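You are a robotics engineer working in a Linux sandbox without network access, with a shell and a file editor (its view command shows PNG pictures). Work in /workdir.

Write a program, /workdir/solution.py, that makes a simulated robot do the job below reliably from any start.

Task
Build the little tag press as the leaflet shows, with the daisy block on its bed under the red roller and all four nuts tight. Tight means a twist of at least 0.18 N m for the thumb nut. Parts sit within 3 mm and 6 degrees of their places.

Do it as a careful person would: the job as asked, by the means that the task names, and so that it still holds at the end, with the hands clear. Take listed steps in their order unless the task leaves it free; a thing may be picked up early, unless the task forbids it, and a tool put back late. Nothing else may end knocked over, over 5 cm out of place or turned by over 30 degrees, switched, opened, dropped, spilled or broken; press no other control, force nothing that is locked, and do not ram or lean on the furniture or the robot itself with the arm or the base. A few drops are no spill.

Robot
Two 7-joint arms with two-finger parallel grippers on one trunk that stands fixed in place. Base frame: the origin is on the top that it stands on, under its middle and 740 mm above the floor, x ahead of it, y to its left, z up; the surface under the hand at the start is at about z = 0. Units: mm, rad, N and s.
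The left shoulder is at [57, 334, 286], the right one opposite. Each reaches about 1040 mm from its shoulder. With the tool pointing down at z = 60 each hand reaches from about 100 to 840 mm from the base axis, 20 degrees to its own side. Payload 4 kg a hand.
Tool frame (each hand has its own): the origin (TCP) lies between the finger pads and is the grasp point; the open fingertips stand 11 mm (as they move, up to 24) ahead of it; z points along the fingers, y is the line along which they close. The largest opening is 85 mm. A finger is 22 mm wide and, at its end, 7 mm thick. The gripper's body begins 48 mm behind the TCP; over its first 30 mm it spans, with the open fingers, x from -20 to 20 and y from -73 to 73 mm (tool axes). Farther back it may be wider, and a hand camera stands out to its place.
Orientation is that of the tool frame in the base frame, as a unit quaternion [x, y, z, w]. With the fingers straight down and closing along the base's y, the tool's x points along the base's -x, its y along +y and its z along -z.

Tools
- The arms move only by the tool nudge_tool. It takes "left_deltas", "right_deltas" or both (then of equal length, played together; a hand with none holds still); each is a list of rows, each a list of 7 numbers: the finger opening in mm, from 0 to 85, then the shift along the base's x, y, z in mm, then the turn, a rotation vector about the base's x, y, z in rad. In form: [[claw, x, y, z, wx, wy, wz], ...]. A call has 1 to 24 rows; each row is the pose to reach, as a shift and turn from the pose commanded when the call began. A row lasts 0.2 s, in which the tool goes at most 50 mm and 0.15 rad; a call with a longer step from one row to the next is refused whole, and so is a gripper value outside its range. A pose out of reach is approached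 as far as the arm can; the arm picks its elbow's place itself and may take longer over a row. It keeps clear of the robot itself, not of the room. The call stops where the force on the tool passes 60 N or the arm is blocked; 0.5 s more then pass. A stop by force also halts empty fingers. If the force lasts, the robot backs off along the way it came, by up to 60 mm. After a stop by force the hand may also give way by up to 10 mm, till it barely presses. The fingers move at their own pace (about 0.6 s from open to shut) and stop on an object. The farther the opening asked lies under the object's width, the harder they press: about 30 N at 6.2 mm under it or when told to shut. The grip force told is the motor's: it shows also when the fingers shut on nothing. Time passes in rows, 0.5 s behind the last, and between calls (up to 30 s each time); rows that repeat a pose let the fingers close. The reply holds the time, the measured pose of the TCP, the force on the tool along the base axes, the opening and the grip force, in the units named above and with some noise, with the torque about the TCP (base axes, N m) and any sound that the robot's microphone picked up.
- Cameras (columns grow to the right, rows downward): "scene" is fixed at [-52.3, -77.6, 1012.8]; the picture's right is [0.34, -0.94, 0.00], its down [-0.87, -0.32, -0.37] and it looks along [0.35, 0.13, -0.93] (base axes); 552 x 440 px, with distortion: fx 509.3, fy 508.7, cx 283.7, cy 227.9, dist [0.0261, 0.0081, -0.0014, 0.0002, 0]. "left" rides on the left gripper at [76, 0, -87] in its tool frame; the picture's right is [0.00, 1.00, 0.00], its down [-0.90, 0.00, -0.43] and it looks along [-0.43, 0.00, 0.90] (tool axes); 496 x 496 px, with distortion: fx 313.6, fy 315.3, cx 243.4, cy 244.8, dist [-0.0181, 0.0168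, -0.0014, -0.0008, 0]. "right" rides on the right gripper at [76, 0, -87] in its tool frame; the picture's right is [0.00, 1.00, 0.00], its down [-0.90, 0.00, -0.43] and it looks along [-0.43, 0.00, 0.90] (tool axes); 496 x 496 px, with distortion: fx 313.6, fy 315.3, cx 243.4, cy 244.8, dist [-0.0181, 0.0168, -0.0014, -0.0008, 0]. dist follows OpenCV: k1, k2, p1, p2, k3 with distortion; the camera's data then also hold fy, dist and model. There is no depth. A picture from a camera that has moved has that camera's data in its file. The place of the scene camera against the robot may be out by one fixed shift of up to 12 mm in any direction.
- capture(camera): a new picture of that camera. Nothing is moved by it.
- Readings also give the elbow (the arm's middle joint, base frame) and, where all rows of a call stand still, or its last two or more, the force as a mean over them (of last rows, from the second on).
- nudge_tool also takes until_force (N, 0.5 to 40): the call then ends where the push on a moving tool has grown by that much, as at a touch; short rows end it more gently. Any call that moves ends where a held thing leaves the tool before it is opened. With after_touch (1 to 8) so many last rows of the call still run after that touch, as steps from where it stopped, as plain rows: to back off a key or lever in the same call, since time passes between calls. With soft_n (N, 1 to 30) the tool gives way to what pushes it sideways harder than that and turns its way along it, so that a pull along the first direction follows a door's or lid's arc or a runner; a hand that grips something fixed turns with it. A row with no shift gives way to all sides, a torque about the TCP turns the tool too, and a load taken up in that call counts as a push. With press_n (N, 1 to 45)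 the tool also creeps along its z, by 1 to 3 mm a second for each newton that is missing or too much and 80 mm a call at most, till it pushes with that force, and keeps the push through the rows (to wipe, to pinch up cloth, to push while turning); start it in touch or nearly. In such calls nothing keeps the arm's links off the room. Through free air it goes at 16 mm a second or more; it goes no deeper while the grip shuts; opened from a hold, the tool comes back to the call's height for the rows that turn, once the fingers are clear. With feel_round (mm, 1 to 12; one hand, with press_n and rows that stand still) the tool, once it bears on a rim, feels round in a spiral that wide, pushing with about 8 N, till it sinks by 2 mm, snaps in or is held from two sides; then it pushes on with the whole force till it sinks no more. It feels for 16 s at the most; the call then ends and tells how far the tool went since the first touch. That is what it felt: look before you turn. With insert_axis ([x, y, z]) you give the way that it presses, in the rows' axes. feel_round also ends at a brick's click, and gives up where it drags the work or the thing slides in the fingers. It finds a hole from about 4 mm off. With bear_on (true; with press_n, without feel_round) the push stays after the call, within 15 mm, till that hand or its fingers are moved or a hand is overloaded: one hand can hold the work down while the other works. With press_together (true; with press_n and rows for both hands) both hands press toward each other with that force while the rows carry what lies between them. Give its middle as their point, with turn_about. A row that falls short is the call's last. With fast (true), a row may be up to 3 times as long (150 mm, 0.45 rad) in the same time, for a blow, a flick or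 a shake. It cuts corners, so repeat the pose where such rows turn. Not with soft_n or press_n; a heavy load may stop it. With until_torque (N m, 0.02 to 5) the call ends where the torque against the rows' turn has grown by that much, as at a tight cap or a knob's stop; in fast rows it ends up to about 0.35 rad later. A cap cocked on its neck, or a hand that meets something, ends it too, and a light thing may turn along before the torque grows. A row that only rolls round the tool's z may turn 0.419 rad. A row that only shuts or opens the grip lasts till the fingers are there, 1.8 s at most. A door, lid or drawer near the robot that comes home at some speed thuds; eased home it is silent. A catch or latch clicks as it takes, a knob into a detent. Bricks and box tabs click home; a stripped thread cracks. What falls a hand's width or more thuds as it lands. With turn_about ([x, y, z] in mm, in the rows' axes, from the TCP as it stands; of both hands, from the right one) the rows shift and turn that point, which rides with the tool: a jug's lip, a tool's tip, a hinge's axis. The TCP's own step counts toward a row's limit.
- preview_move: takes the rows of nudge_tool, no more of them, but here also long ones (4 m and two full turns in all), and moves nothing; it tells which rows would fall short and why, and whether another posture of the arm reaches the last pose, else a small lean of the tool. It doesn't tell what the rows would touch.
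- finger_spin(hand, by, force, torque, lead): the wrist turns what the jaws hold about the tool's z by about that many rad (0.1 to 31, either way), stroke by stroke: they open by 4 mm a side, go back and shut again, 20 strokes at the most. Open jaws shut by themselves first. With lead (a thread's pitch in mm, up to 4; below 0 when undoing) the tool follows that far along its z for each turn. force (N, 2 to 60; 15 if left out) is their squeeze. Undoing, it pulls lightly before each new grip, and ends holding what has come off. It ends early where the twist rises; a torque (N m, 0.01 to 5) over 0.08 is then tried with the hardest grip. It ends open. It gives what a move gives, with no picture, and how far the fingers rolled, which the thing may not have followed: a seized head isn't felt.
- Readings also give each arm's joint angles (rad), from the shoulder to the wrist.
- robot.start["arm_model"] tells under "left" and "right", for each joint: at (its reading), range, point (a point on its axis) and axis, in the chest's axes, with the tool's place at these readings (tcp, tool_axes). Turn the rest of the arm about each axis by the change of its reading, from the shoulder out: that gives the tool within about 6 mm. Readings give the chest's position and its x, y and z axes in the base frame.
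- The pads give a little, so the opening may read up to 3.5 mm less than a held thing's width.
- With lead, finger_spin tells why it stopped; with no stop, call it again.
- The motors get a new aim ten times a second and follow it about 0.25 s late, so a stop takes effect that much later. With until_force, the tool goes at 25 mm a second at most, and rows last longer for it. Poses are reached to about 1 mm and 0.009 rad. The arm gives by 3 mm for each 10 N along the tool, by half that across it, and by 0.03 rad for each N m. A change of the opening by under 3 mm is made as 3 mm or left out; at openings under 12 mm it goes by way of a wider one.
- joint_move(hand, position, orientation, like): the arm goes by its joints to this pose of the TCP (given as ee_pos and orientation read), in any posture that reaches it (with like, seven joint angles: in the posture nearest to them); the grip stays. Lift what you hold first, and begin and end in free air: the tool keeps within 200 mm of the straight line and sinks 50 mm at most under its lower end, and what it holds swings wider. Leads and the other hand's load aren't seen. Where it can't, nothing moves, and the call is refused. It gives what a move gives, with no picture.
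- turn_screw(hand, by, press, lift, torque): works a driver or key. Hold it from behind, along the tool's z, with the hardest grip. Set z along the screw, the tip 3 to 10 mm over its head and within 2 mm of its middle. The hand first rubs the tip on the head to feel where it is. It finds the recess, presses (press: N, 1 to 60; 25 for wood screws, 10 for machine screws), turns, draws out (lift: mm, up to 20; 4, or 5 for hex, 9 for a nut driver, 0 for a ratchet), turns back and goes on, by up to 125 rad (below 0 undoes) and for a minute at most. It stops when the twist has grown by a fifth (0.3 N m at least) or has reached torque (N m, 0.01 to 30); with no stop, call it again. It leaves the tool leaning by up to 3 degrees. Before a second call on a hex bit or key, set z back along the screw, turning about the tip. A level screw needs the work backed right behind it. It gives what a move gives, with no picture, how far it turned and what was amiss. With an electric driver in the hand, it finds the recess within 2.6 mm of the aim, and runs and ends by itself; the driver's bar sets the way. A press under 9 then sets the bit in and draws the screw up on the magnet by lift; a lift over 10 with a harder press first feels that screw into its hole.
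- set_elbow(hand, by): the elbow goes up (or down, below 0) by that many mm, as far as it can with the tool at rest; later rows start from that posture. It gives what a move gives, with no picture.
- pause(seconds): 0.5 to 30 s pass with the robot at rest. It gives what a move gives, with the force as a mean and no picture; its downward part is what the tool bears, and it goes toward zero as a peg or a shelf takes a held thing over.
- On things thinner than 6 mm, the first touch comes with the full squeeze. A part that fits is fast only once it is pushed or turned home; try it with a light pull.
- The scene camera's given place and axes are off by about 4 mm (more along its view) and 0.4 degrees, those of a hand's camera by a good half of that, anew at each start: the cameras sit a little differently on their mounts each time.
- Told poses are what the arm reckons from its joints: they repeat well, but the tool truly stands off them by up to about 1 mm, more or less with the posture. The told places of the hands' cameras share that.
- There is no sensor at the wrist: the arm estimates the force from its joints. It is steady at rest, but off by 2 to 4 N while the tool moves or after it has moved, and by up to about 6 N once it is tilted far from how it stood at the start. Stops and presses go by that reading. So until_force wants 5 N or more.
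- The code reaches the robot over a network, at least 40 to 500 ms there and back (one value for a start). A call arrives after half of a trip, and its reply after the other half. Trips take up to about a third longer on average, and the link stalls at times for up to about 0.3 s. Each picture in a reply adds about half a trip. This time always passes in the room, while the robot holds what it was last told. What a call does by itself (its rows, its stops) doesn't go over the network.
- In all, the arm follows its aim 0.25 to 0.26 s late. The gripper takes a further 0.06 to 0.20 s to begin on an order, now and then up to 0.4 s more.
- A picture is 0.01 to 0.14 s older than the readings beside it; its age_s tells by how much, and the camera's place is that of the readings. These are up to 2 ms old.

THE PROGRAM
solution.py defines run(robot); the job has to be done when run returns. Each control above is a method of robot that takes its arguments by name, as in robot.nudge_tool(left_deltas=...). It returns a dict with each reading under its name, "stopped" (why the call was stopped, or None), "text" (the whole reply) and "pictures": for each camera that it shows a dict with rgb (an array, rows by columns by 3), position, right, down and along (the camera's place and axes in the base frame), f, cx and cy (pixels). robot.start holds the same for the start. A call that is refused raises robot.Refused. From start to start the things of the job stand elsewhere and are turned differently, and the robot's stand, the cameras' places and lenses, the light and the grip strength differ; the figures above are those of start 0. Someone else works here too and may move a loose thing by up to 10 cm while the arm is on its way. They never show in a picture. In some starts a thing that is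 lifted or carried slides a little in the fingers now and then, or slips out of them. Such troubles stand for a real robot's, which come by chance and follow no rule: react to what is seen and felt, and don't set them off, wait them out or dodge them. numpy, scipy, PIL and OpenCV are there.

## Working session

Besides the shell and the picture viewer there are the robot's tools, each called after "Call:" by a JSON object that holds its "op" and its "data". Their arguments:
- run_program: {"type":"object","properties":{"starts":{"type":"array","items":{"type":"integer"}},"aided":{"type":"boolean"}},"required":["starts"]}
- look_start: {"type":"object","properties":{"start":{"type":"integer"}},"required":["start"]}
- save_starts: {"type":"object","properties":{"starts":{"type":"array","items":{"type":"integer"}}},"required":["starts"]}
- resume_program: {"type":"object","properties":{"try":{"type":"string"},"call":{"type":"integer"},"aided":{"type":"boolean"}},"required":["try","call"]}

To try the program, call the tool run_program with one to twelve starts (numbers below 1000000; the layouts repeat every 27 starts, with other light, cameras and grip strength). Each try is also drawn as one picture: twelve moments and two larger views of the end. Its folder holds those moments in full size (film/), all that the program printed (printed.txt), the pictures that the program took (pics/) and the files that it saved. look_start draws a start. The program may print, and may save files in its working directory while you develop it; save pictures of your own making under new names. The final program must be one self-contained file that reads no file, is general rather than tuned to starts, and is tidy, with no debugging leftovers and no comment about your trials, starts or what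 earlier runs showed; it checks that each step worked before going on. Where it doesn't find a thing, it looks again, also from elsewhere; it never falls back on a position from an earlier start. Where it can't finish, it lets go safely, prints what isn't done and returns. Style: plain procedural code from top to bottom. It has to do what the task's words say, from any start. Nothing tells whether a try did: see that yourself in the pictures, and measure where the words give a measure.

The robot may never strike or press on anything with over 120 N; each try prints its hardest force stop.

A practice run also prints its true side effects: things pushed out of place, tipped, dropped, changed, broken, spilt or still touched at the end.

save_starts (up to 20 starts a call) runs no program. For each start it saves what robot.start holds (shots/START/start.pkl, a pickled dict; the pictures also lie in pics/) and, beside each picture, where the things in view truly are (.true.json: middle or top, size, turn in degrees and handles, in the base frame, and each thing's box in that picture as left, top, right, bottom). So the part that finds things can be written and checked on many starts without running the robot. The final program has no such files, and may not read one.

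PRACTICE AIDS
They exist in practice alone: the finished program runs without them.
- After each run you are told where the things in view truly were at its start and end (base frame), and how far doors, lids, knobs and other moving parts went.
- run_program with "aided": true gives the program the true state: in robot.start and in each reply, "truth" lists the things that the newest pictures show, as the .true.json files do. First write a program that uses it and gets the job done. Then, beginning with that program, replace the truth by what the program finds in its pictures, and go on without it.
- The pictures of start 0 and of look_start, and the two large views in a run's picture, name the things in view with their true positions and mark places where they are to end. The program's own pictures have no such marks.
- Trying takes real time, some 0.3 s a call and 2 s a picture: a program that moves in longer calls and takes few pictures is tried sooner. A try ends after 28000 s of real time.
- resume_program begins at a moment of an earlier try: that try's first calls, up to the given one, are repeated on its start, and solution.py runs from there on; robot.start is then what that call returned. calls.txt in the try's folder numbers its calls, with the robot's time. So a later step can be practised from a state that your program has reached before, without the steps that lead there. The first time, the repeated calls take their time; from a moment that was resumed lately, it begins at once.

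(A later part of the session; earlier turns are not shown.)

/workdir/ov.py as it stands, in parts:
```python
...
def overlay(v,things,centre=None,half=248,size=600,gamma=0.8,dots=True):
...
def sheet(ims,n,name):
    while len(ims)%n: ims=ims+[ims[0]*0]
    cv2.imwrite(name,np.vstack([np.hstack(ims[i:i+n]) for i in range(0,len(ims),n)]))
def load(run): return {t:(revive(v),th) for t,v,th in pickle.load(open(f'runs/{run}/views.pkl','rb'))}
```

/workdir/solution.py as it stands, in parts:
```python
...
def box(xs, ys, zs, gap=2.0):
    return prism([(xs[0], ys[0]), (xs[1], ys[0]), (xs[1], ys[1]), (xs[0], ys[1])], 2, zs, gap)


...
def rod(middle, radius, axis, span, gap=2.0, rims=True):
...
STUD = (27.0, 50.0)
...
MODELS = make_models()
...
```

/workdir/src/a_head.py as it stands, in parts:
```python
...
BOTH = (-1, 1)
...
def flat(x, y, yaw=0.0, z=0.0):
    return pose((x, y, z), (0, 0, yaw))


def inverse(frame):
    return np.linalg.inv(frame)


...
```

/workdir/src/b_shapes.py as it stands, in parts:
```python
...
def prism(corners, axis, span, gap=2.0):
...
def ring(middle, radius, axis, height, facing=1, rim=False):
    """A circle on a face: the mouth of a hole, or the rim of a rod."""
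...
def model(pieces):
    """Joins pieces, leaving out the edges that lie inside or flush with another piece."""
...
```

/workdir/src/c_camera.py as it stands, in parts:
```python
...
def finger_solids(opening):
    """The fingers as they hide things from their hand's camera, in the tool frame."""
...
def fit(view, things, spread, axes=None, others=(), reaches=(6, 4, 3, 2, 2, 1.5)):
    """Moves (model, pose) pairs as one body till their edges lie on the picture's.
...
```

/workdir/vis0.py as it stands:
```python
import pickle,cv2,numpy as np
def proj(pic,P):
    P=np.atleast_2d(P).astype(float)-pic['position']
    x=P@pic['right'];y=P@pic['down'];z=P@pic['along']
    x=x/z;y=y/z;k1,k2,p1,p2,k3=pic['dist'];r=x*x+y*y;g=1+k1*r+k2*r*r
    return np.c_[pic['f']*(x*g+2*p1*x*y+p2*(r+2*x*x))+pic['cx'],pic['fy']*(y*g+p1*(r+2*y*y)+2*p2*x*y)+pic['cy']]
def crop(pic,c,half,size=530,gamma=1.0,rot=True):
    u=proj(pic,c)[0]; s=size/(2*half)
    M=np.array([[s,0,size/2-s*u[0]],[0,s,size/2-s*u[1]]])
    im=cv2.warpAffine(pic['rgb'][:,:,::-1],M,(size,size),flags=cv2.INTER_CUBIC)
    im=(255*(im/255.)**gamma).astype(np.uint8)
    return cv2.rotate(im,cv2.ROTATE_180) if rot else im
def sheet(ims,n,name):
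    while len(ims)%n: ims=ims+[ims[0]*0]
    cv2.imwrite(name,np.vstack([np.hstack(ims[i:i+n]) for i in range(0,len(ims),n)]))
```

View /workdir/v/lay.png

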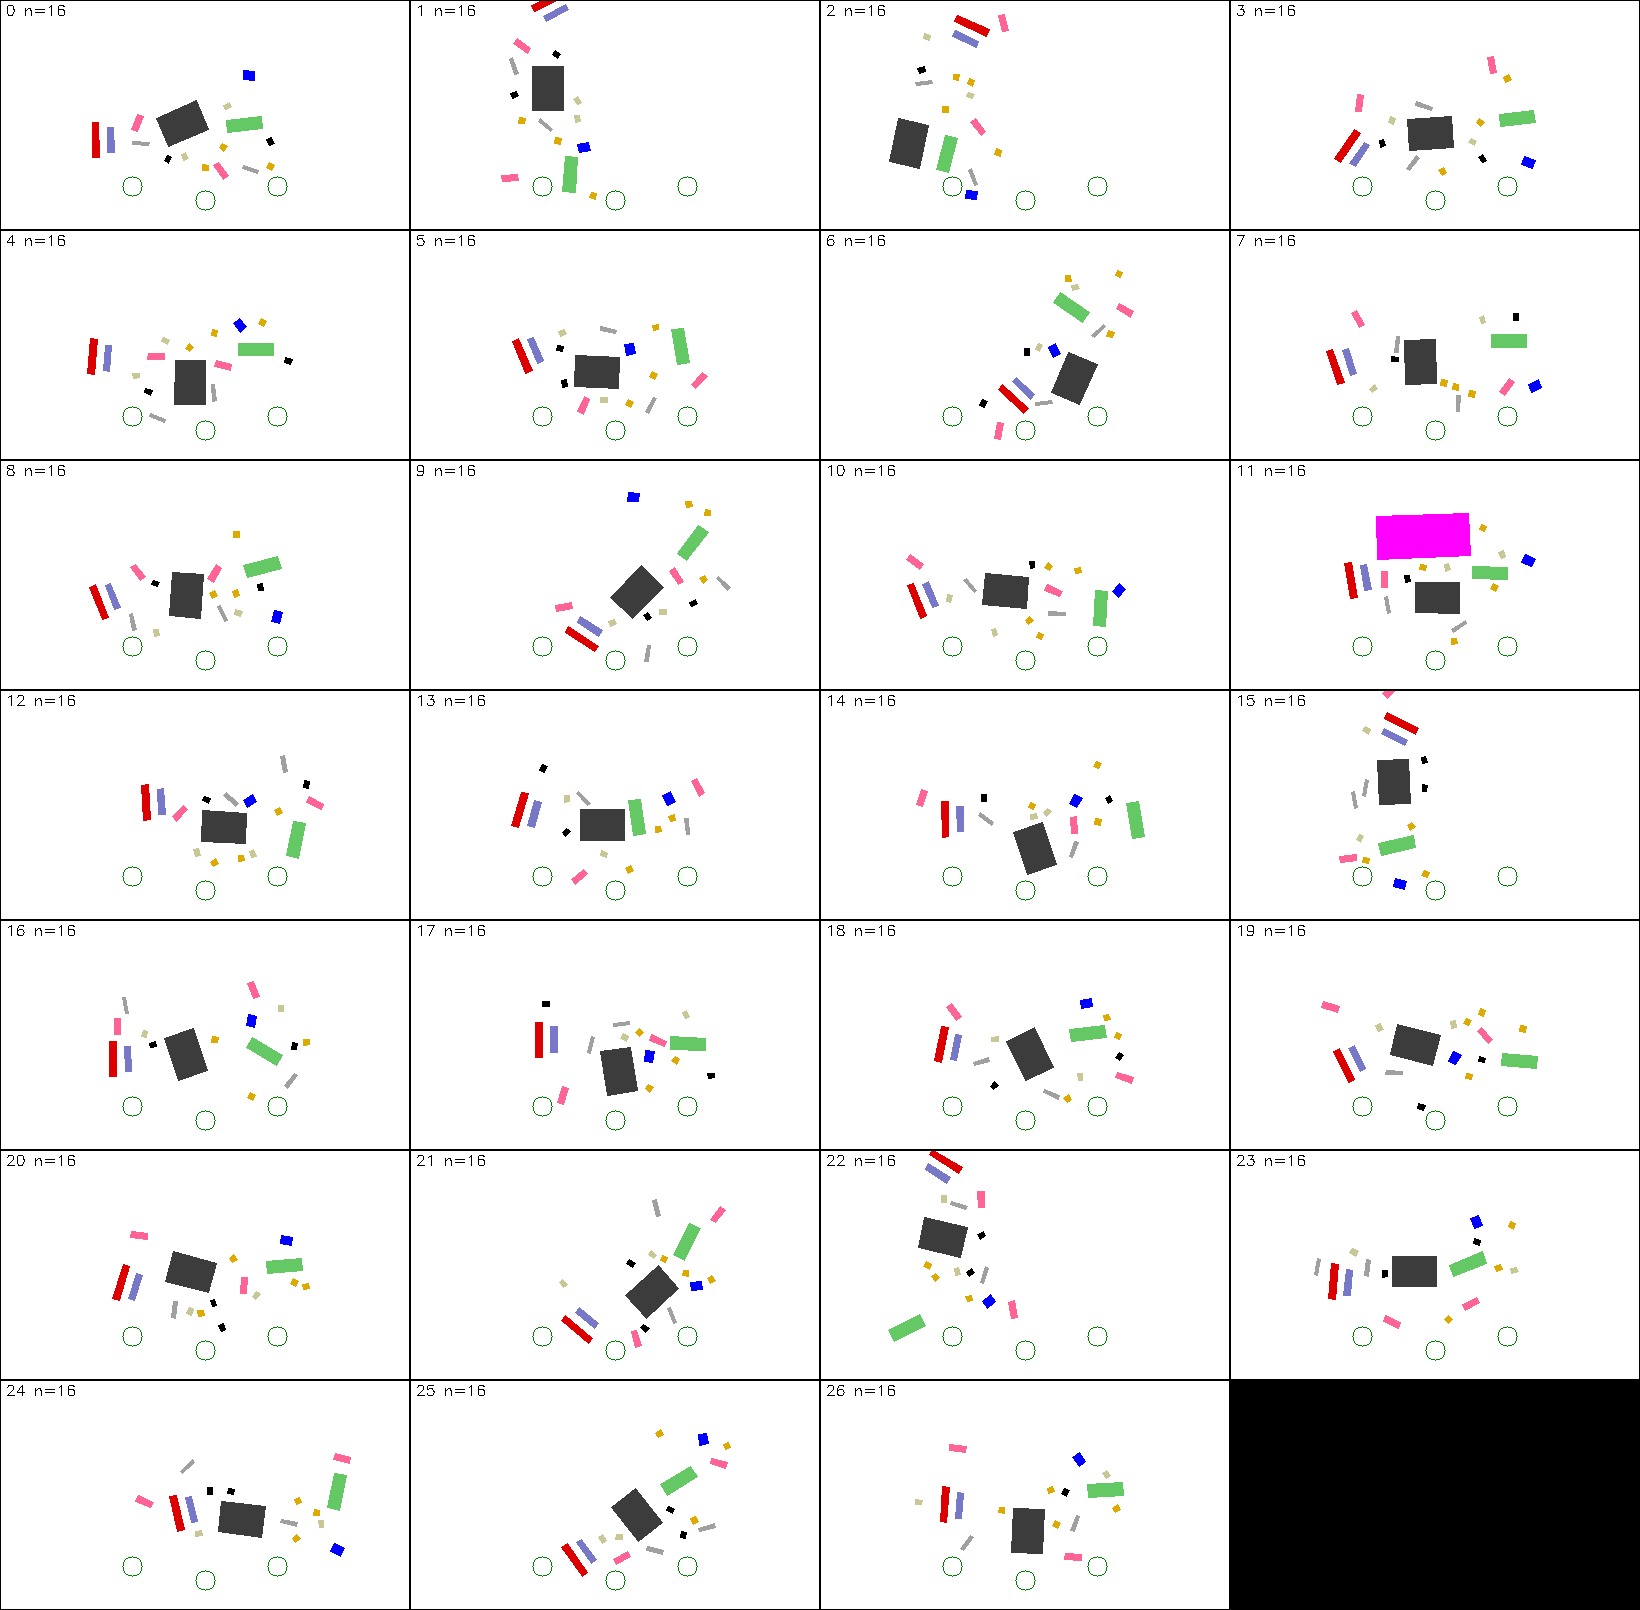

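View /workdir/v/sv15.png

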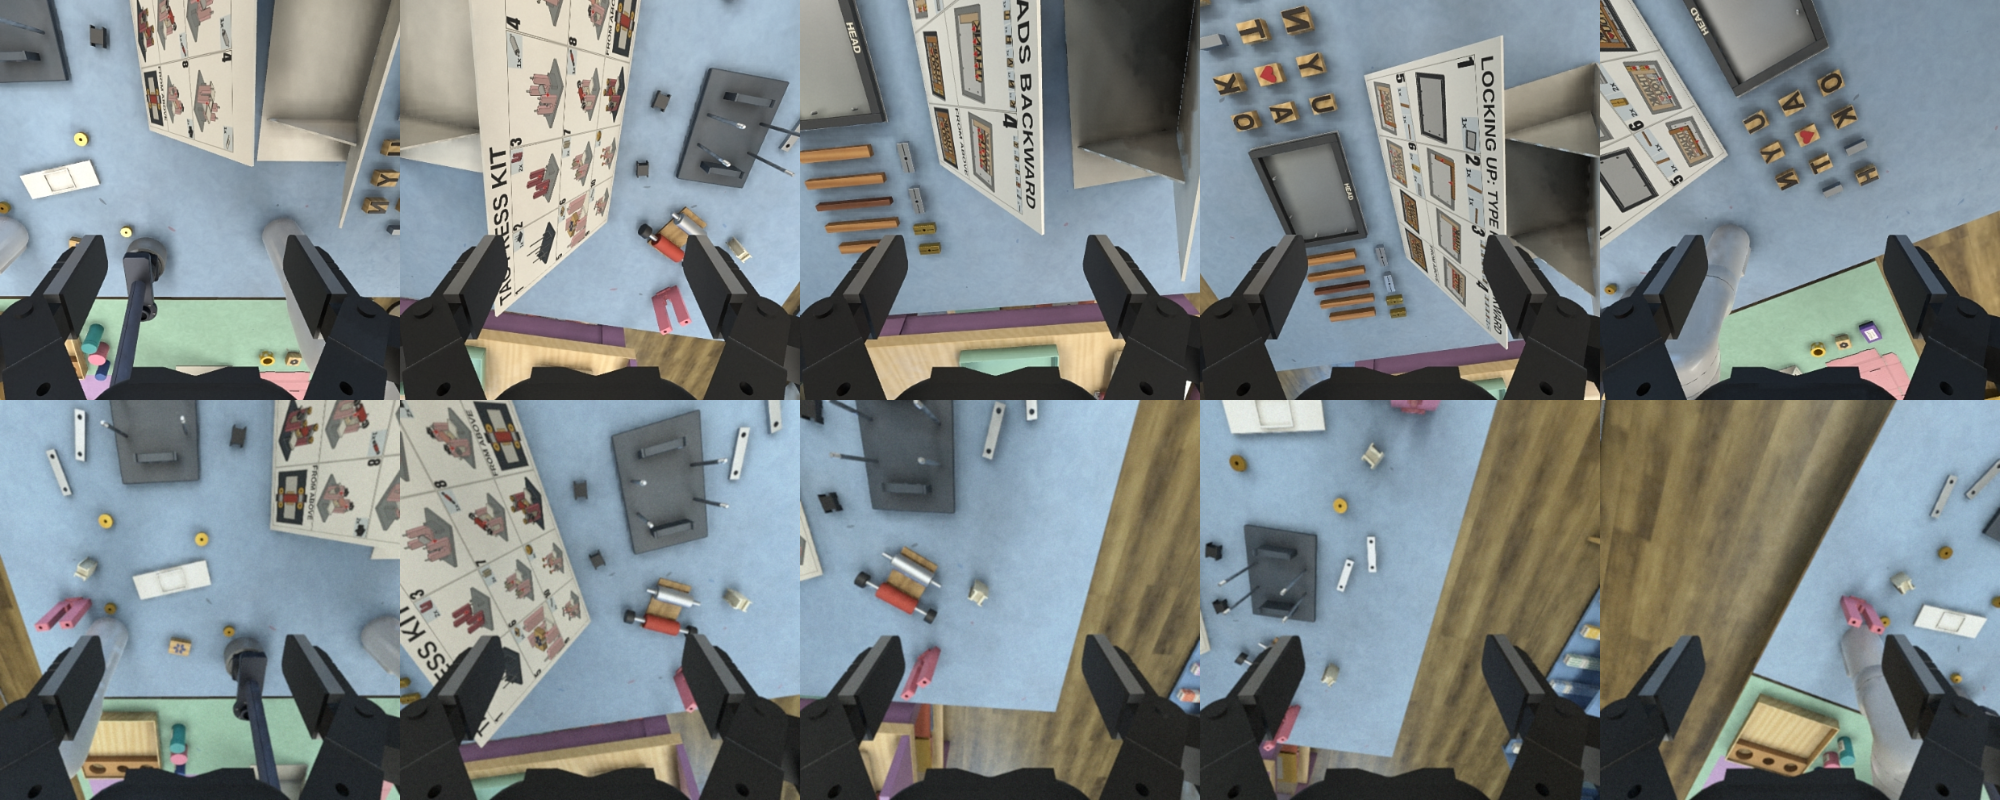

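```bash
cd /workdir && cat > d8.py <<'EOF'
from ov import *
V=load('011_start23')
print(list(V))
ims=[]
for t in ['0hover1','0after','2hover1','2after','3hover1','4after']:
    v,th=V[t]; v['blockers']=[(finger_solids(v['opening']),v['tool'])]
    ims.append(overlay(v,th,size=660,dots=False))
sheet(ims,3,'v/a.png')
EOF
python d8.py; grep -n "truly\|true" runs/011_start23/printed.txt | head; ls runs/011_start23/pics | wc -l
```

```text
['0pre', '0held', '0hover0', '0hover1', '0down', '0after', '1pre', '1held', '1hover0', '1hover1', '1down', '1after', '2pre', '2held', '2hover0', '2hover1', '2down', '2after', '3pre', '3held', '3hover0', '3hover1', '3down', '3after', '4pre', '4held', '4hover0', '4hover1', '4down', '4after', '5pre', '5held', '5hover0', '5hover1', '5down', '5after', '6pre', '6held', '6hover0', '6hover1', '6down', '6after', '7pre', '7held', '7hover0', '7hover1', '7down', '7after', '8pre', '8held', '8hover0', '8hover1', '8down', '8after', '9pre', '9held', '9hover0', '9hover1', '9down', '9after', '10pre', '10held', '10hover0', '10hover1', '10down', '10after', '11pre', '11held', '11hover0', '11hover1', '11down', '11after', '12pre', '12held', '12hover0', '12hover1', '12down', '12spin0', '12spin1', '12spin2', '12after']
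198
```

View /workdir/v/a.png

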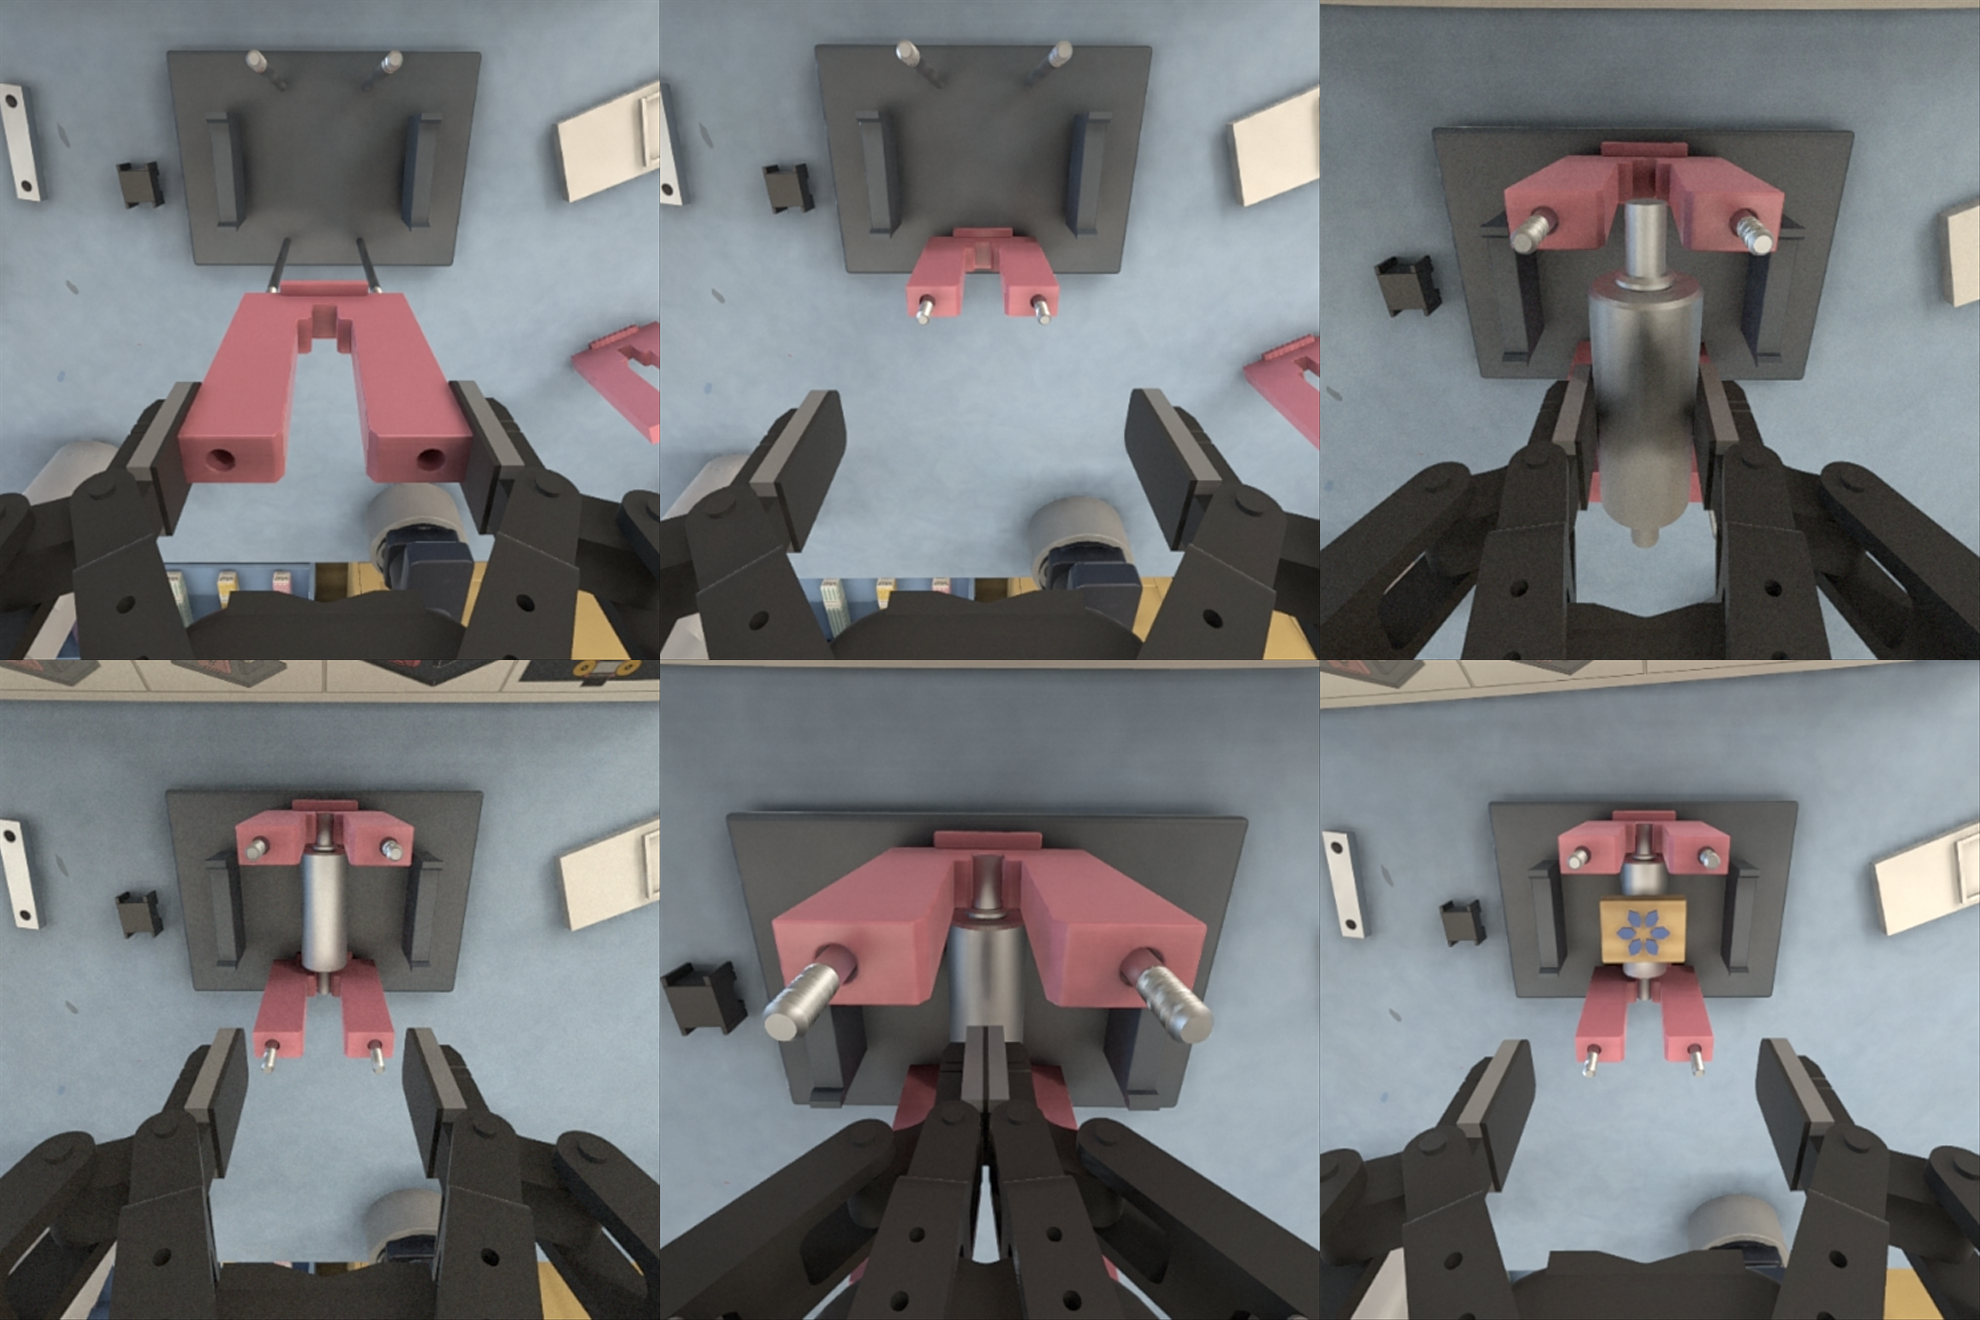

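```bash
cd /workdir && cat dims.py eng0.py | head -150; cat runs/011_start23/log.txt | head -60
```

```text
import pickle,sys
from eng0 import *
from vis0 import sheet
from scipy.spatial import cKDTree
PM=(-1,1)
def base(d):
    return [box(-100,100,-70,70,0,d['plate'],4)]+[rod((a*d['sx'],b*d['sy']),d['sr'],2,d['plate'],d['stop'],3,False) for a in PM for b in PM]+\
     [box(a*d['x0'],a*d['x1'],-d['ly'],d['ly'],d['plate'],d['sup']) for a in PM]+[box(a*d['x0'],a*d['x1'],b*d['ly'],b*d['ly1'],d['plate'],d['lip']) for a in PM for b in PM]+[ring(np.array((a*d['sx'],b*d['sy'])),d['tip'],2,138) for a in PM for b in PM]
def frame(d):
    t=d['t'];s=d['slot'];c=d['ch'];n=d['notch'];o=[]
    for a in PM:
        o+=[prism([(a*37,0),(a*37,100),(a*(s+c),100),(a*s,100-d['cz']),(a*s,0)],1,-t,t),prism([(a*s,0),(a*s,d['sh']),(a*(n+d['c2']),d['sh']),(a*n,d['sh']-d['c2']),(a*n,0)],1,-t,t),ring(np.array((a*d['hx'],0)),d['hr'],2,100,inward=True),box(-d['fx'],d['fx'],a*t,a*14,0,d['fz'])]
    return o+[box(-n,n,-t,t,0,d['nz'])]
def bearing(d):
    o=[box(-d['n'],d['n'],-d['t'],d['t'],0,d['nz'])]
    for a in PM:
        o+=[box(a*d['n'],a*d['w'],-d['t'],d['t'],0,d['h'])]+[box(a*d['w'],a*d['W'],b*d['g'],b*d['t'],0,d['h']) for b in PM]
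    return o
def pressure(d):
    o=[box(-d['n'],d['n'],-d['t'],d['t'],d['nz'],d['h'])]
    for a in PM:
        o+=[box(a*d['n'],a*d['w'],-d['t'],d['t'],0,d['h'])]+[box(a*d['w'],a*d['W'],b*d['g'],b*d['t'],0,d['h']) for b in PM]
    return o
def bar(d): return [box(-37,37,-d['t'],d['t'],0,10)]+[ring(np.array((a*d['hx'],0)),d['hr'],2,10,inward=True) for a in PM]
def bed(d): return [box(-80,80,-28,28,0,d['h'])]+[box(a*d['ix'],a*d['ox'],-d['oy'],d['oy'],d['h'],14) for a in PM]+[box(-d['ix'],d['ix'],a*d['iy'],a*d['oy'],d['h'],14) for a in PM]
def daisy(d): return [box(-25,25,-19,19,0,d['h'])]
def nut(d): return [rod((0,0),d['r'],2,d['c'],15),rod((0,0),8,2,0,d['c']),ring(np.zeros(2),d['hr'],2,15,inward=True)]
def steel(d): return [rod((0,20.5),d['r'],0,-d['l'],d['l']),rod((0,20.5),d['cr'],0,-d['cl'],d['cl']),rod((0,20.5),d['ar'],0,-58,58)]
def rubber(d): return [rod((0,21.5),d['r'],0,-d['l'],d['l']),rod((0,21.5),d['ar'],0,-79,79)]+[rod((0,21.5),d['kr'],0,a*d['k'],a*80) for a in PM]
D={'base':dict(plate=14,sx=27,sy=50,sr=3,stop=136,tip=2,x0=56,x1=68,ly=30,ly1=34,sup=51,lip=57),
'frame':dict(t=8,slot=11,ch=2,cz=2,notch=5.5,sh=32,c2=1.5,hx=27,hr=3.6,fx=18,fz=3,nz=19),
'bearing':dict(n=5.5,t=11,nz=44.5,w=10.5,h=50.5,W=15,g=8.7),'pressure':dict(n=5.5,t=11,nz=4,w=10.5,h=19,W=15,g=8.7),
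'bar':dict(t=8,hx=27,hr=3.7),'bed':dict(h=10,ix=26,ox=29,iy=20,oy=23),'daisy':dict(h=16),'nut':dict(r=13,c=4,hr=3),
'steel':dict(r=14.5,l=33,cr=8,cl=37,ar=5),'rubber':dict(r=15.5,l=33,ar=5,kr=14,k=64)}
def run(name,pose,pics,cal,free=True):
    d=D[name];keys=list(d);F=globals()[name];x0=np.array([d[k] for k in keys],float)
    n=len(keys);x=np.r_[x0,np.zeros(6*len(pics))]
    M0=T6([pose[0],pose[1],0,0,0,np.radians(pose[2])])
    def Mi(x,i): return M0@T6(x[n+6*i:n+6*i+6]*[1,1,1,.01,.01,.01])
    for it,R in enumerate([12,9,7,5,4,3,3,2,2,2,1.5,1.5]):
        sh=shape(*F(dict(zip(keys,x[:n]))));shs=[]
        for j in range(n):
            y=x[:n].copy();y[j]+=1e-6;shs.append(shape(*F(dict(zip(keys,y))),keep=sh['ok']))
        A=[];b=[];dr=[]
        for i,pic in enumerate(pics):
            M=Mi(x,i);eye=app(np.linalg.inv(M),pic['position']);P,T=points(sh,eye);v=~hidden(sh['sol'],P,eye)
            u=proj(pic,app(M,P));t=proj(pic,app(M,P+.1*T))-u;L=np.linalg.norm(t,axis=1);t/=L[:,None]+1e-9;nn=t[:,::-1]*[-1,1]
            v&=(u.min(1)>4)&(u.max(1)<492)&~((u[:,1]>292)&(abs(u[:,0]-245)>105))&(u[:,1]<455)&(L>.03)
            if R<4:
                idx=np.flatnonzero(v);pr=cKDTree(u[idx]).query_pairs(4,output_type='ndarray');a,c=idx[pr[:,0]],idx[pr[:,1]]
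                off=abs(((u[a]-u[c])*nn[a]).sum(1));bad=(abs((t[a]*t[c]).sum(1))>.9)&(off>.7)&(off<2.8);v[a[bad]]=False;v[c[bad]]=False
            u=u[v];nn=nn[v];s,g=search(pic,u,nn,R);w=np.minimum(g/15,1)/np.sqrt(1+(s/(R*.3))**2)
            J=np.zeros((len(u),len(x)))
            if R<4.5:
              for j in range(n): J[:,j]=((proj(pic,app(M,points(shs[j],eye)[0][v]))-u)*nn).sum(1)/1e-6
            for j in range(6):
                y=x.copy();y[n+6*i+j]+=1e-4;J[:,n+6*i+j]=((proj(pic,app(Mi(y,i),P[v]))-u)*nn).sum(1)/1e-4
            A.append(J*w[:,None]);b.append(s*w);dr.append((u,nn,s,g))
        W=np.r_[np.full(n,.3),np.tile([.1,.1,.6,3,3,.3],len(pics))]
        A.append(np.diag(W));b.append(W*(np.r_[x0,np.zeros(6*len(pics))]-x))
        A=np.vstack(A);x+=np.linalg.lstsq(A,np.concatenate(b),rcond=None)[0]
    sd=np.sqrt(np.diag(np.linalg.inv(A.T@A)))
    print(name,' '.join(f'{k}={x[j]:.2f}({sd[j]:.1f})' for j,k in enumerate(keys)));print(x[n:].reshape(-1,6).round(1).tolist())
    ims=[]
    for pic,(u,nn,s,g) in zip(pics,dr):
        c=(u.max(0)+u.min(0))/2;k=320/((u.max(0)-u.min(0)).max()+10)
        im=cv2.warpAffine(pic['rgb'][:,:,::-1],np.array([[k,0,160-k*c[0]],[0,k,160-k*c[1]]]),(320,320),flags=cv2.INTER_CUBIC)
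        for q,ss,gg in zip((u-c)*k+160,s,g): cv2.circle(im,(int(q[0]*16),int(q[1]*16)),14,(0,255,0) if gg>0 and abs(ss)<.7 else (0,0,255),-1,cv2.LINE_AA,4)
        ims.append(im)
    return ims
if __name__=='__main__':
    P=pickle.load(open('runs/005_start0/parts.pkl','rb'))
    for p in P: prep(p)
    ims=[]
    for name,pose,idx in [('base',(347,102,113),[14,15,16]),('frame',(356,307,-25),[2,3]),('bearing',(198,91,-158),[12]),('bearing',(427,-102,-63),[21]),('pressure',(186,169,-26),[9,10]),('bar',(257,292,86),[4,5]),('bed',(344,-180,-83),[17,18]),('daisy',(566,-200,84),[19,20]),('nut',(240,-84,0),[24,25]),('steel',(273,428,1),[6,7]),('rubber',(272,496,1),[6])]:
        ims+=run(name,pose,[P[i] for i in idx],None)
    sheet(ims,5,'v/a.png')
import numpy as np, cv2
from scipy.spatial.transform import Rotation as Rot
from vis0 import proj
def lift(p2, axis, h):
    p2=np.atleast_2d(p2); return np.insert(p2, axis, h, axis=1)
def prism(poly, axis, lo, hi, gap=2.0):
    poly=np.array(poly,float); nxt=np.roll(poly,-1,0); d=nxt-poly
    L=np.linalg.norm(d,axis=1); n=np.c_[d[:,1],-d[:,0]]/L[:,None]
    n*=np.sign(((poly-poly.mean(0))*n).sum(1))[:,None]
    e=np.eye(3)[axis]; N=lift(n,axis,0)
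    planes=np.vstack([np.c_[N,(n*poly).sum(1)],[*e,hi],[*-e,-lo]])
    rows=[]
    def seg(a,b,n1,n2):
        k=max(1,int(np.linalg.norm(b-a)/gap+0.371)); t=(np.arange(k)[:,None]+.5)/k
        for p in a+t*(b-a): rows.append([*p,*((b-a)/np.linalg.norm(b-a)),*n1,*n2,0])
    for i in range(len(poly)):
        seg(lift(poly[i],axis,hi)[0],lift(nxt[i],axis,hi)[0],N[i],e)
        seg(lift(poly[i],axis,lo)[0],lift(nxt[i],axis,lo)[0],N[i],-e)
        seg(lift(poly[i],axis,lo)[0],lift(poly[i],axis,hi)[0],N[i],N[i-1])
    return [planes],rows
def box(x0,x1,y0,y1,z0,z1,gap=2.0):
    (x0,x1),(y0,y1)=sorted((x0,x1)),sorted((y0,y1))
    return prism([(x0,y0),(x1,y0),(x1,y1),(x0,y1)],2,z0,z1,gap)
def ring(c,r,axis,h,side=1,gap=1.5,inward=False):
    k=max(12,int(2*np.pi*r/gap+.371)); a=np.arange(k)*2*np.pi/k; u=np.c_[np.cos(a),np.sin(a)]
    e=np.eye(3)[axis]*side
    if inward: return [],[[*p,*t,*e,*e,0] for p,t in zip(lift(c+r*u,axis,h),lift(u[:,::-1]*[-1,1],axis,0))]
    return [],[[*p,*t,*n,*e,0] for p,t,n in zip(lift(c+r*u,axis,h),lift(u[:,::-1]*[-1,1],axis,0),lift(u,axis,0))]
def rod(c,r,axis,lo,hi,gap=2.0,rims=True):
    lo,hi=sorted((lo,hi)); c=np.array(c,float)
    a=np.arange(16)*np.pi/8
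    pl,_=prism(c+r*np.c_[np.cos(a),np.sin(a)],axis,lo,hi,1e9)
    rows=ring(c,r,axis,hi,1)[1]+ring(c,r,axis,lo,-1)[1] if rims else []
    k=max(1,int((hi-lo)/gap+.371))
    for h in lo+(hi-lo)*(np.arange(k)+.5)/k:
        for s in(-1,1): rows.append([*lift(c,axis,h)[0],*np.eye(3)[axis],0,0,0,0,0,0,s*r])
    return pl,rows
def inside(sol,P,m=0):
    return np.any([np.all(P@s[:,:3].T<s[:,3]-m,1) for s in sol],0)
def shape(*items,keep=None):
    sol=[s for i in items for s in i[0]]; E=np.array([r for i in items for r in i[1]])
    n1,n2=E[:,6:9],E[:,9:12]; c=(n1*n2).sum(1)[:,None]
    ok=(E[:,12]!=0)|~(inside(sol,E[:,:3]+.1*n1-.1*(n2-c*n1))|inside(sol,E[:,:3]+.1*n2-.1*(n1-c*n2)))
    if keep is not None: ok=keep
    return dict(sol=sol,E=E[ok],ok=ok)
def hidden(sol,P,eye):
    out=np.zeros(len(P),bool); D=eye-P
    for s in sol:
        num=s[:,3]-.12-P@s[:,:3].T; den=D@s[:,:3].T; den=np.where(abs(den)<1e-9,1e-9,den); t=num/den
        out|=np.maximum(np.where(den<0,t,0).max(1),0)<np.where(den>0,t,1).min(1)
    return out
def points(sh,eye):
    E=sh['E']; P=E[:,:3].copy(); T=E[:,3:6]; r=E[:,12:13]
    v=eye-P; v-=T*(v*T).sum(1)[:,None]; L=np.linalg.norm(v,axis=1)[:,None]+1e-9; v/=L
    return P+r*np.sqrt(np.maximum(0,1-(r/L)**2))*np.cross(T,v)+r*r/L*v,T
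def prep(pic,sig=0.7):
    im=cv2.GaussianBlur(pic['rgb'].astype(np.float32),(0,0),sig); pic['im']=im
def search(pic,u,n,R):
    s=np.arange(-R-1.5,R+1.51,.5); t=n[:,::-1]*[-1,1]; prof=0
    for o in(-1,0,1):
        q=(u[:,None]+s[None,:,None]*n[:,None]+o*t[:,None]).astype(np.float32)
        prof=prof+cv2.remap(pic['im'],q[...,0],q[...,1],cv2.INTER_CUBIC,borderMode=cv2.BORDER_REPLICATE)/3
    g=np.linalg.norm(prof[:,2:]-prof[:,:-2],axis=2); s=s[2:-2]
    a,b,c=g[:,:-2],g[:,1:-1],g[:,2:]
    val=np.where((b>=a)&(b>c)&(b>2.5),np.sqrt(b)*np.exp(-.5*(s/R)**2),0); k=val.argmax(1); i=np.arange(len(u))
    a,b,c=a[i,k],b[i,k],c[i,k]
    return s[k]+.25*(a-c)/np.minimum(a-2*b+c,-1e-6),np.where(val[i,k]>0,b,0)
def T6(v):
    M=np.eye(4);M[:3,:3]=Rot.from_rotvec(v[3:]).as_matrix();M[:3,3]=v[:3];return M
def app(M,P): return P@M[:3,:3].T+M[:3,3]
left 0.92 [ 74.46  -0.24 -86.31]
right 0.99 [ 7.764e+01 -5.000e-02 -9.021e+01]
===== 0 frame right 19.9
pre [ 0.48  0.7  -1.04  0.05 -0.01  0.85] 0.86 520
at grasp err [-0.13  0.03  0.26 -0.24  0.1  -0.2 ] [ 0.1 -1.3  0.9]
opening 74.1 25.9 [ 0.3 -1.9  1.7]
inhand [-0.23 -0.59  0.64 -0.05 -0.02  0.27] 0.78 458 [-0.2 -0.9 -3.7] 74.1
hover inhand [-0.16  0.02  0.08 -0.04  0.18  0.05] 0.78 458
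press [-0.4   0.48 -0.14  0.04  0.01 -0.03] 0.84 388
off [ 9.0000e-01 -3.5000e-01  1.3204e+02  3.0000e-02 -1.2000e-01 -1.7000e-01]
hover inhand [-0.    0.    0.   -0.01  0.    0.03] 0.78 458
press [-0.16  0.14 -0.12  0.05 -0.   -0.06] 0.82 388
off [-2.0000e-02  3.4000e-01  1.2801e+02 -2.0000e-02 -1.1000e-01 -1.5000e-01]
entry True None [ 1.0000e-01 -6.0000e-02  1.1801e+02 -1.0000e-02 -6.0000e-02  3.5000e-01] [-1.1 -0.8 -2.5]
mid True None [ 0.13  0.05  8.31 -0.01  0.06 -0.11] [-0.4 -1.3 -2.1]
down False [ 0.54 -0.16  1.71 -0.01  0.06 -0.11] [-0.6 -1.3 -2.3]
placed [0.85 0.02 1.7  0.25 0.02 0.29] 0.82 506
===== 1 frame left 78.5
pre [-0.59 -0.45 -0.98  0.03 -0.01 -0.15] 0.85 520
at grasp err [ 0.38  0.09  0.92 -0.14  0.11  0.2 ] [ 0.3 -0.8  1.1]
opening 74.1 25.6 [0.  0.5 2.3]
inhand [-0.39 -0.17  0.58  0.01  0.17  0.  ] 0.8 459 [-0.3  1.7 -0.7] 74.1
hover inhand [ 0.22  0.01 -0.24 -0.03  0.17  0.01] 0.76 457
press [ 0.21  0.04  0.2  -0.01  0.02 -0.46] 0.64 583
off [ 3.3000e-01 -6.7000e-01  1.3183e+02  1.0000e-01 -1.7000e-01  4.8000e-01]
hover inhand [ 0.   -0.01 -0.01  0.    0.   -0.01] 0.75 457
press [-0.   -0.2   0.23 -0.01  0.01  0.  ] 0.65 586
off [-7.7000e-01  2.2000e-01  1.2841e+02 -1.0000e-02  5.0000e-01  4.7000e-01]
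entry True None [ 4.8000e-01 -2.0000e-02  1.1731e+02  3.0000e-02 -2.8000e-01 -7.0000e-02] [ 0.9 -0.5 -2.2]
mid True None [ 0.34  0.4   8.71  0.15 -0.28 -0.07] [-0.5 -0.3 -0.7]
down False [-0.4  -0.34  2.11 -0.31  0.07 -0.07] [-0.7 -1.3 -2.1]
placed [-0.12 -0.27  1.93  0.12 -0.04  0.03] 0.83 506
===== 2 steel left 124.8
pre [ 0.21  0.47 -0.14 -0.   -0.01 -0.04] 0.75 114
at grasp err [-0.12  0.37  0.11 -0.12 -0.23 -0.11] [-0.4 -0.5  0.4]
opening 29.2 25.4 [-0.5 -0.4  0.6]
inhand [ 0.03 -0.07  0.54  0.03  1.2   0.1 ] 0.79 80 [-1.2 -1.1 -1.6] 29.2
hover inhand [ 0.03  0.03 -0.17 -0.01 -0.34 -0.02] 0.77 79
press [-0.36 -0.45  0.22  0.03 -0.03  0.2 ] 0.79 846
off [-3.10e-01  3.30e-01  9.75e+01  5.00e-02  2.90e-01 -2.30e-01]
hover inhand [ 0.01  0.06 -0.12 -0.02 -0.15  0.08] 0.78 79
press [ 0.32 -0.15  0.52  0.   -0.02 -0.04] 0.77 829
off [-2.800e-01 -8.000e-01  9.299e+01  2.000e-02  4.400e-01  2.400e-01]
entry True None [-1.700e-01  5.200e-01  8.199e+01 -2.500e-01  8.000e-02 -3.500e-01] [ 0.1 -0.5 -2.6]
mid True None [-0.38 -0.3   7.99  0.1  -0.03  0.11] [ 0.3 -1.  -1.4]
down False [ 0.56 -0.3   0.1   0.1  -0.49 -0.01] [-0.4 -0.8 -1.1]
placed [ 0.12 -0.35  0.51 -0.   -0.41  0.13] 0.87 103
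===== 3 bed right 177.0
pre [ 0.27  0.38 -0.75 -0.01 -0.01  0.62] 0.96 399
at grasp err [ 0.24  0.1  -0.48 -0.01 -0.01  0.24] [-0.3 -0.5  0.3]
opening 57.3 25.4 [-0.3 -1.4  0.3]
inhand [-2.18  0.07 -0.41 -0.11 -0.25  0.61] 0.09 245 [-0.7 -0.6 -0.3] 0.8
hover inhand [ 0.8   0.02  0.36 -0.27 -0.04  0.35] 0.09 185
press [-0.13  0.2   0.04  0.02 -0.01  0.16] 0.76 682
off [ 0.49 -1.35 14.16  0.02  0.18 -0.6 ]
hover inhand [ 0.11 -0.37 -0.29  0.38  2.01  0.65] 0.1 179
press [ 0.03 -0.1   0.27  0.03  0.01 -0.03] 0.73 675
off [ 0.53 -0.88 11.34 -1.99 -0.21 -0.72]
entry True None [-0.49  0.59  0.88  0.29 -0.02 -0.21] [-0.4 -1.7  0. ]
down True [ 0.6  -0.28 -3.42  0.18 -0.02  0.25] [ 0.4 -1.4  1.1]
```

```bash
cd /workdir && cat > d9.py <<'EOF'
from ov import *
V=load('011_start23')
for t,(v,th) in V.items(): v['blockers']=[(finger_solids(v['opening']),v['tool'])]
def mk(d):
    base=[box((-d['L'],d['L']),(-d['W'],d['W']),(d['pb'],d['pt']),4)]
    frame=[box((-5.6,5.6),(-8,8),(0,d['nz']))]
    for a in BOTH:
        base.append(box((a*d['x0'],a*d['x1']),(-d['y0'],d['y0']),(d['pt'],d['sup']),3))
        for b in BOTH:
            base+=[box((a*d['x0'],a*d['x1']),(b*d['y0'],b*d['y1']),(d['pt'],d['lip']),3),rod((a*27,b*50),2.9,2,(d['pt'],136.5),3,False),ring((a*27,b*50),2,2,138)]
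        frame += [prism([(a * 37, 0), (a * 37, 100), (a * 12.8, 100), (a * d['slot'], 97), (a * d['slot'], 0)], 1, (-8, 8)),
                  prism([(a * d['slot'], 0), (a * d['slot'], d['sh']), (a * 7.8, d['sh']), (a * 5.6, d['sh']-2.2), (a * 5.6, 0)], 1, (-8, 8)),
                  box((-d['fx'], d['fx']), (a * 8, a * d['fy']), (0, d['fz'])), ring((a * STUD[0], 0), 3.65, 2, 100)]
    return model(base),model(frame)
d0=dict(L=100,W=70,pb=3,pt=17,x0=56.3,x1=67.8,y0=30.6,y1=34,sup=52,lip=58,nz=17,sh=33,slot=11.2,fx=19.5,fy=14,fz=3.5)
P=V['0hover1'][1][1][1].copy();P[2,3]=0
def score(d,which):
    b,f=mk(d);tot=0;zs=[]
    if which=='base':
      for t in ['0hover0','0after','1after','2hover0','2after','3hover1','4after','1hover0']:
        v,th=V[t];things=[(b,P)]+[(f,P@flat(0,y,0,17)) for k,p in th[(1 if 'hover' in t else 0):] if k=='frame' for y in [np.sign((inverse(P)@p)[1,3])*50]]
        oth=[(MODELS[th[0][0]],th[0][1])] if 'hover' in t and t[0]!='3' else []
        m,s,c=fit(v,things,(3,3,2,1e-4,1e-4,.03),others=oth);tot+=s*c;zs.append((m@P)[2,3])
    else:
      for t in ['0pre','1pre','0held','1held','0hover1','1hover1','0down']:
        v,th=V[t];m,s,c=fit(v,[(f,th[0][1])],(3,3,2,.01,.01,.03));tot+=s*c;zs.append((m@th[0][1]-th[0][1])[2,3])
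    return round(tot),round(np.mean(zs),1)
for k,vals,w in [('pt',(14,15,16,17,18),'base'),('pb',(0,3,5),'base'),('L',(99,99.5,100,100.5),'base'),('W',(69,69.5,70,70.5),'base'),('sup',(50,51,52,53,54),'base'),('lip',(56,57,58,59,60),'base'),('x0',(55.5,56,56.5),'base'),('x1',(67.5,68,68.5),'base'),('y0',(29,30,31),'base'),('y1',(33,34,35),'base'),
  ('nz',(14,15,16,17,18,19),'f'),('sh',(29,30,31,32,33,34),'f'),('slot',(10.8,11,11.2,11.5),'f'),('fx',(19,19.5,20),'f'),('fy',(13,14,15),'f'),('fz',(2.5,3,3.5,4),'f')]:
    print(k,[(x,*score({**d0,k:x},w)) for x in vals])
EOF
python d9.py 2>&1 | sed 's/np.float64//g'
```

```text
pt [(14, 5771, (-0.6)), (15, 5791, (-1.0)), (16, 5818, (-1.4)), (17, 5682, (-1.8)), (18, 5161, (-2.1))]
pb [(0, 5702, (-1.8)), (3, 5682, (-1.8)), (5, 5708, (-1.8))]
L [(99, 5758, (-1.0)), (99.5, 5787, (-1.4)), (100, 5682, (-1.8)), (100.5, 5451, (-2.0))]
W [(69, 5647, (-1.2)), (69.5, 5757, (-1.5)), (70, 5682, (-1.8)), (70.5, 5407, (-2.0))]
sup [(50, 5560, (-1.8)), (51, 5633, (-1.8)), (52, 5682, (-1.8)), (53, 5696, (-1.9)), (54, 5653, (-2.1))]
lip [(56, 5589, (-1.8)), (57, 5650, (-1.8)), (58, 5682, (-1.8)), (59, 5685, (-1.9)), (60, 5688, (-1.9))]
x0 [(55.5, 5326, (-1.8)), (56, 5585, (-1.8)), (56.5, 5718, (-1.9))]
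x1 [(67.5, 5698, (-1.8)), (68, 5672, (-1.9)), (68.5, 5583, (-1.9))]
y0 [(29, 5713, (-1.9)), (30, 5626, (-1.8)), (31, 5718, (-1.8))]
y1 [(33, 5595, (-1.8)), (34, 5682, (-1.8)), (35, 5474, (-1.9))]
nz [(14, 2729, (-0.2)), (15, 2723, (-0.1)), (16, 2698, (-0.2)), (17, 2684, (-0.2)), (18, 2625, (-0.3)), (19, 2610, (-0.2))]
sh [(29, 2793, (-0.2)), (30, 2773, (-0.3)), (31, 2753, (-0.3)), (32, 2681, (-0.3)), (33, 2684, (-0.2)), (34, 2662, (-0.2))]
slot [(10.8, 2484, (0.1)), (11, 2632, (0.0)), (11.2, 2684, (-0.2)), (11.5, 2482, (-0.6))]
fx [(19, 2648, (-0.2)), (19.5, 2684, (-0.2)), (20, 2704, (-0.3))]
fy [(13, 2614, (-0.3)), (14, 2684, (-0.2)), (15, 2674, (-0.2))]
fz [(2.5, 2698, (-0.2)), (3, 2677, (-0.2)), (3.5, 2684, (-0.2)), (4, 2685, (-0.2))]
```

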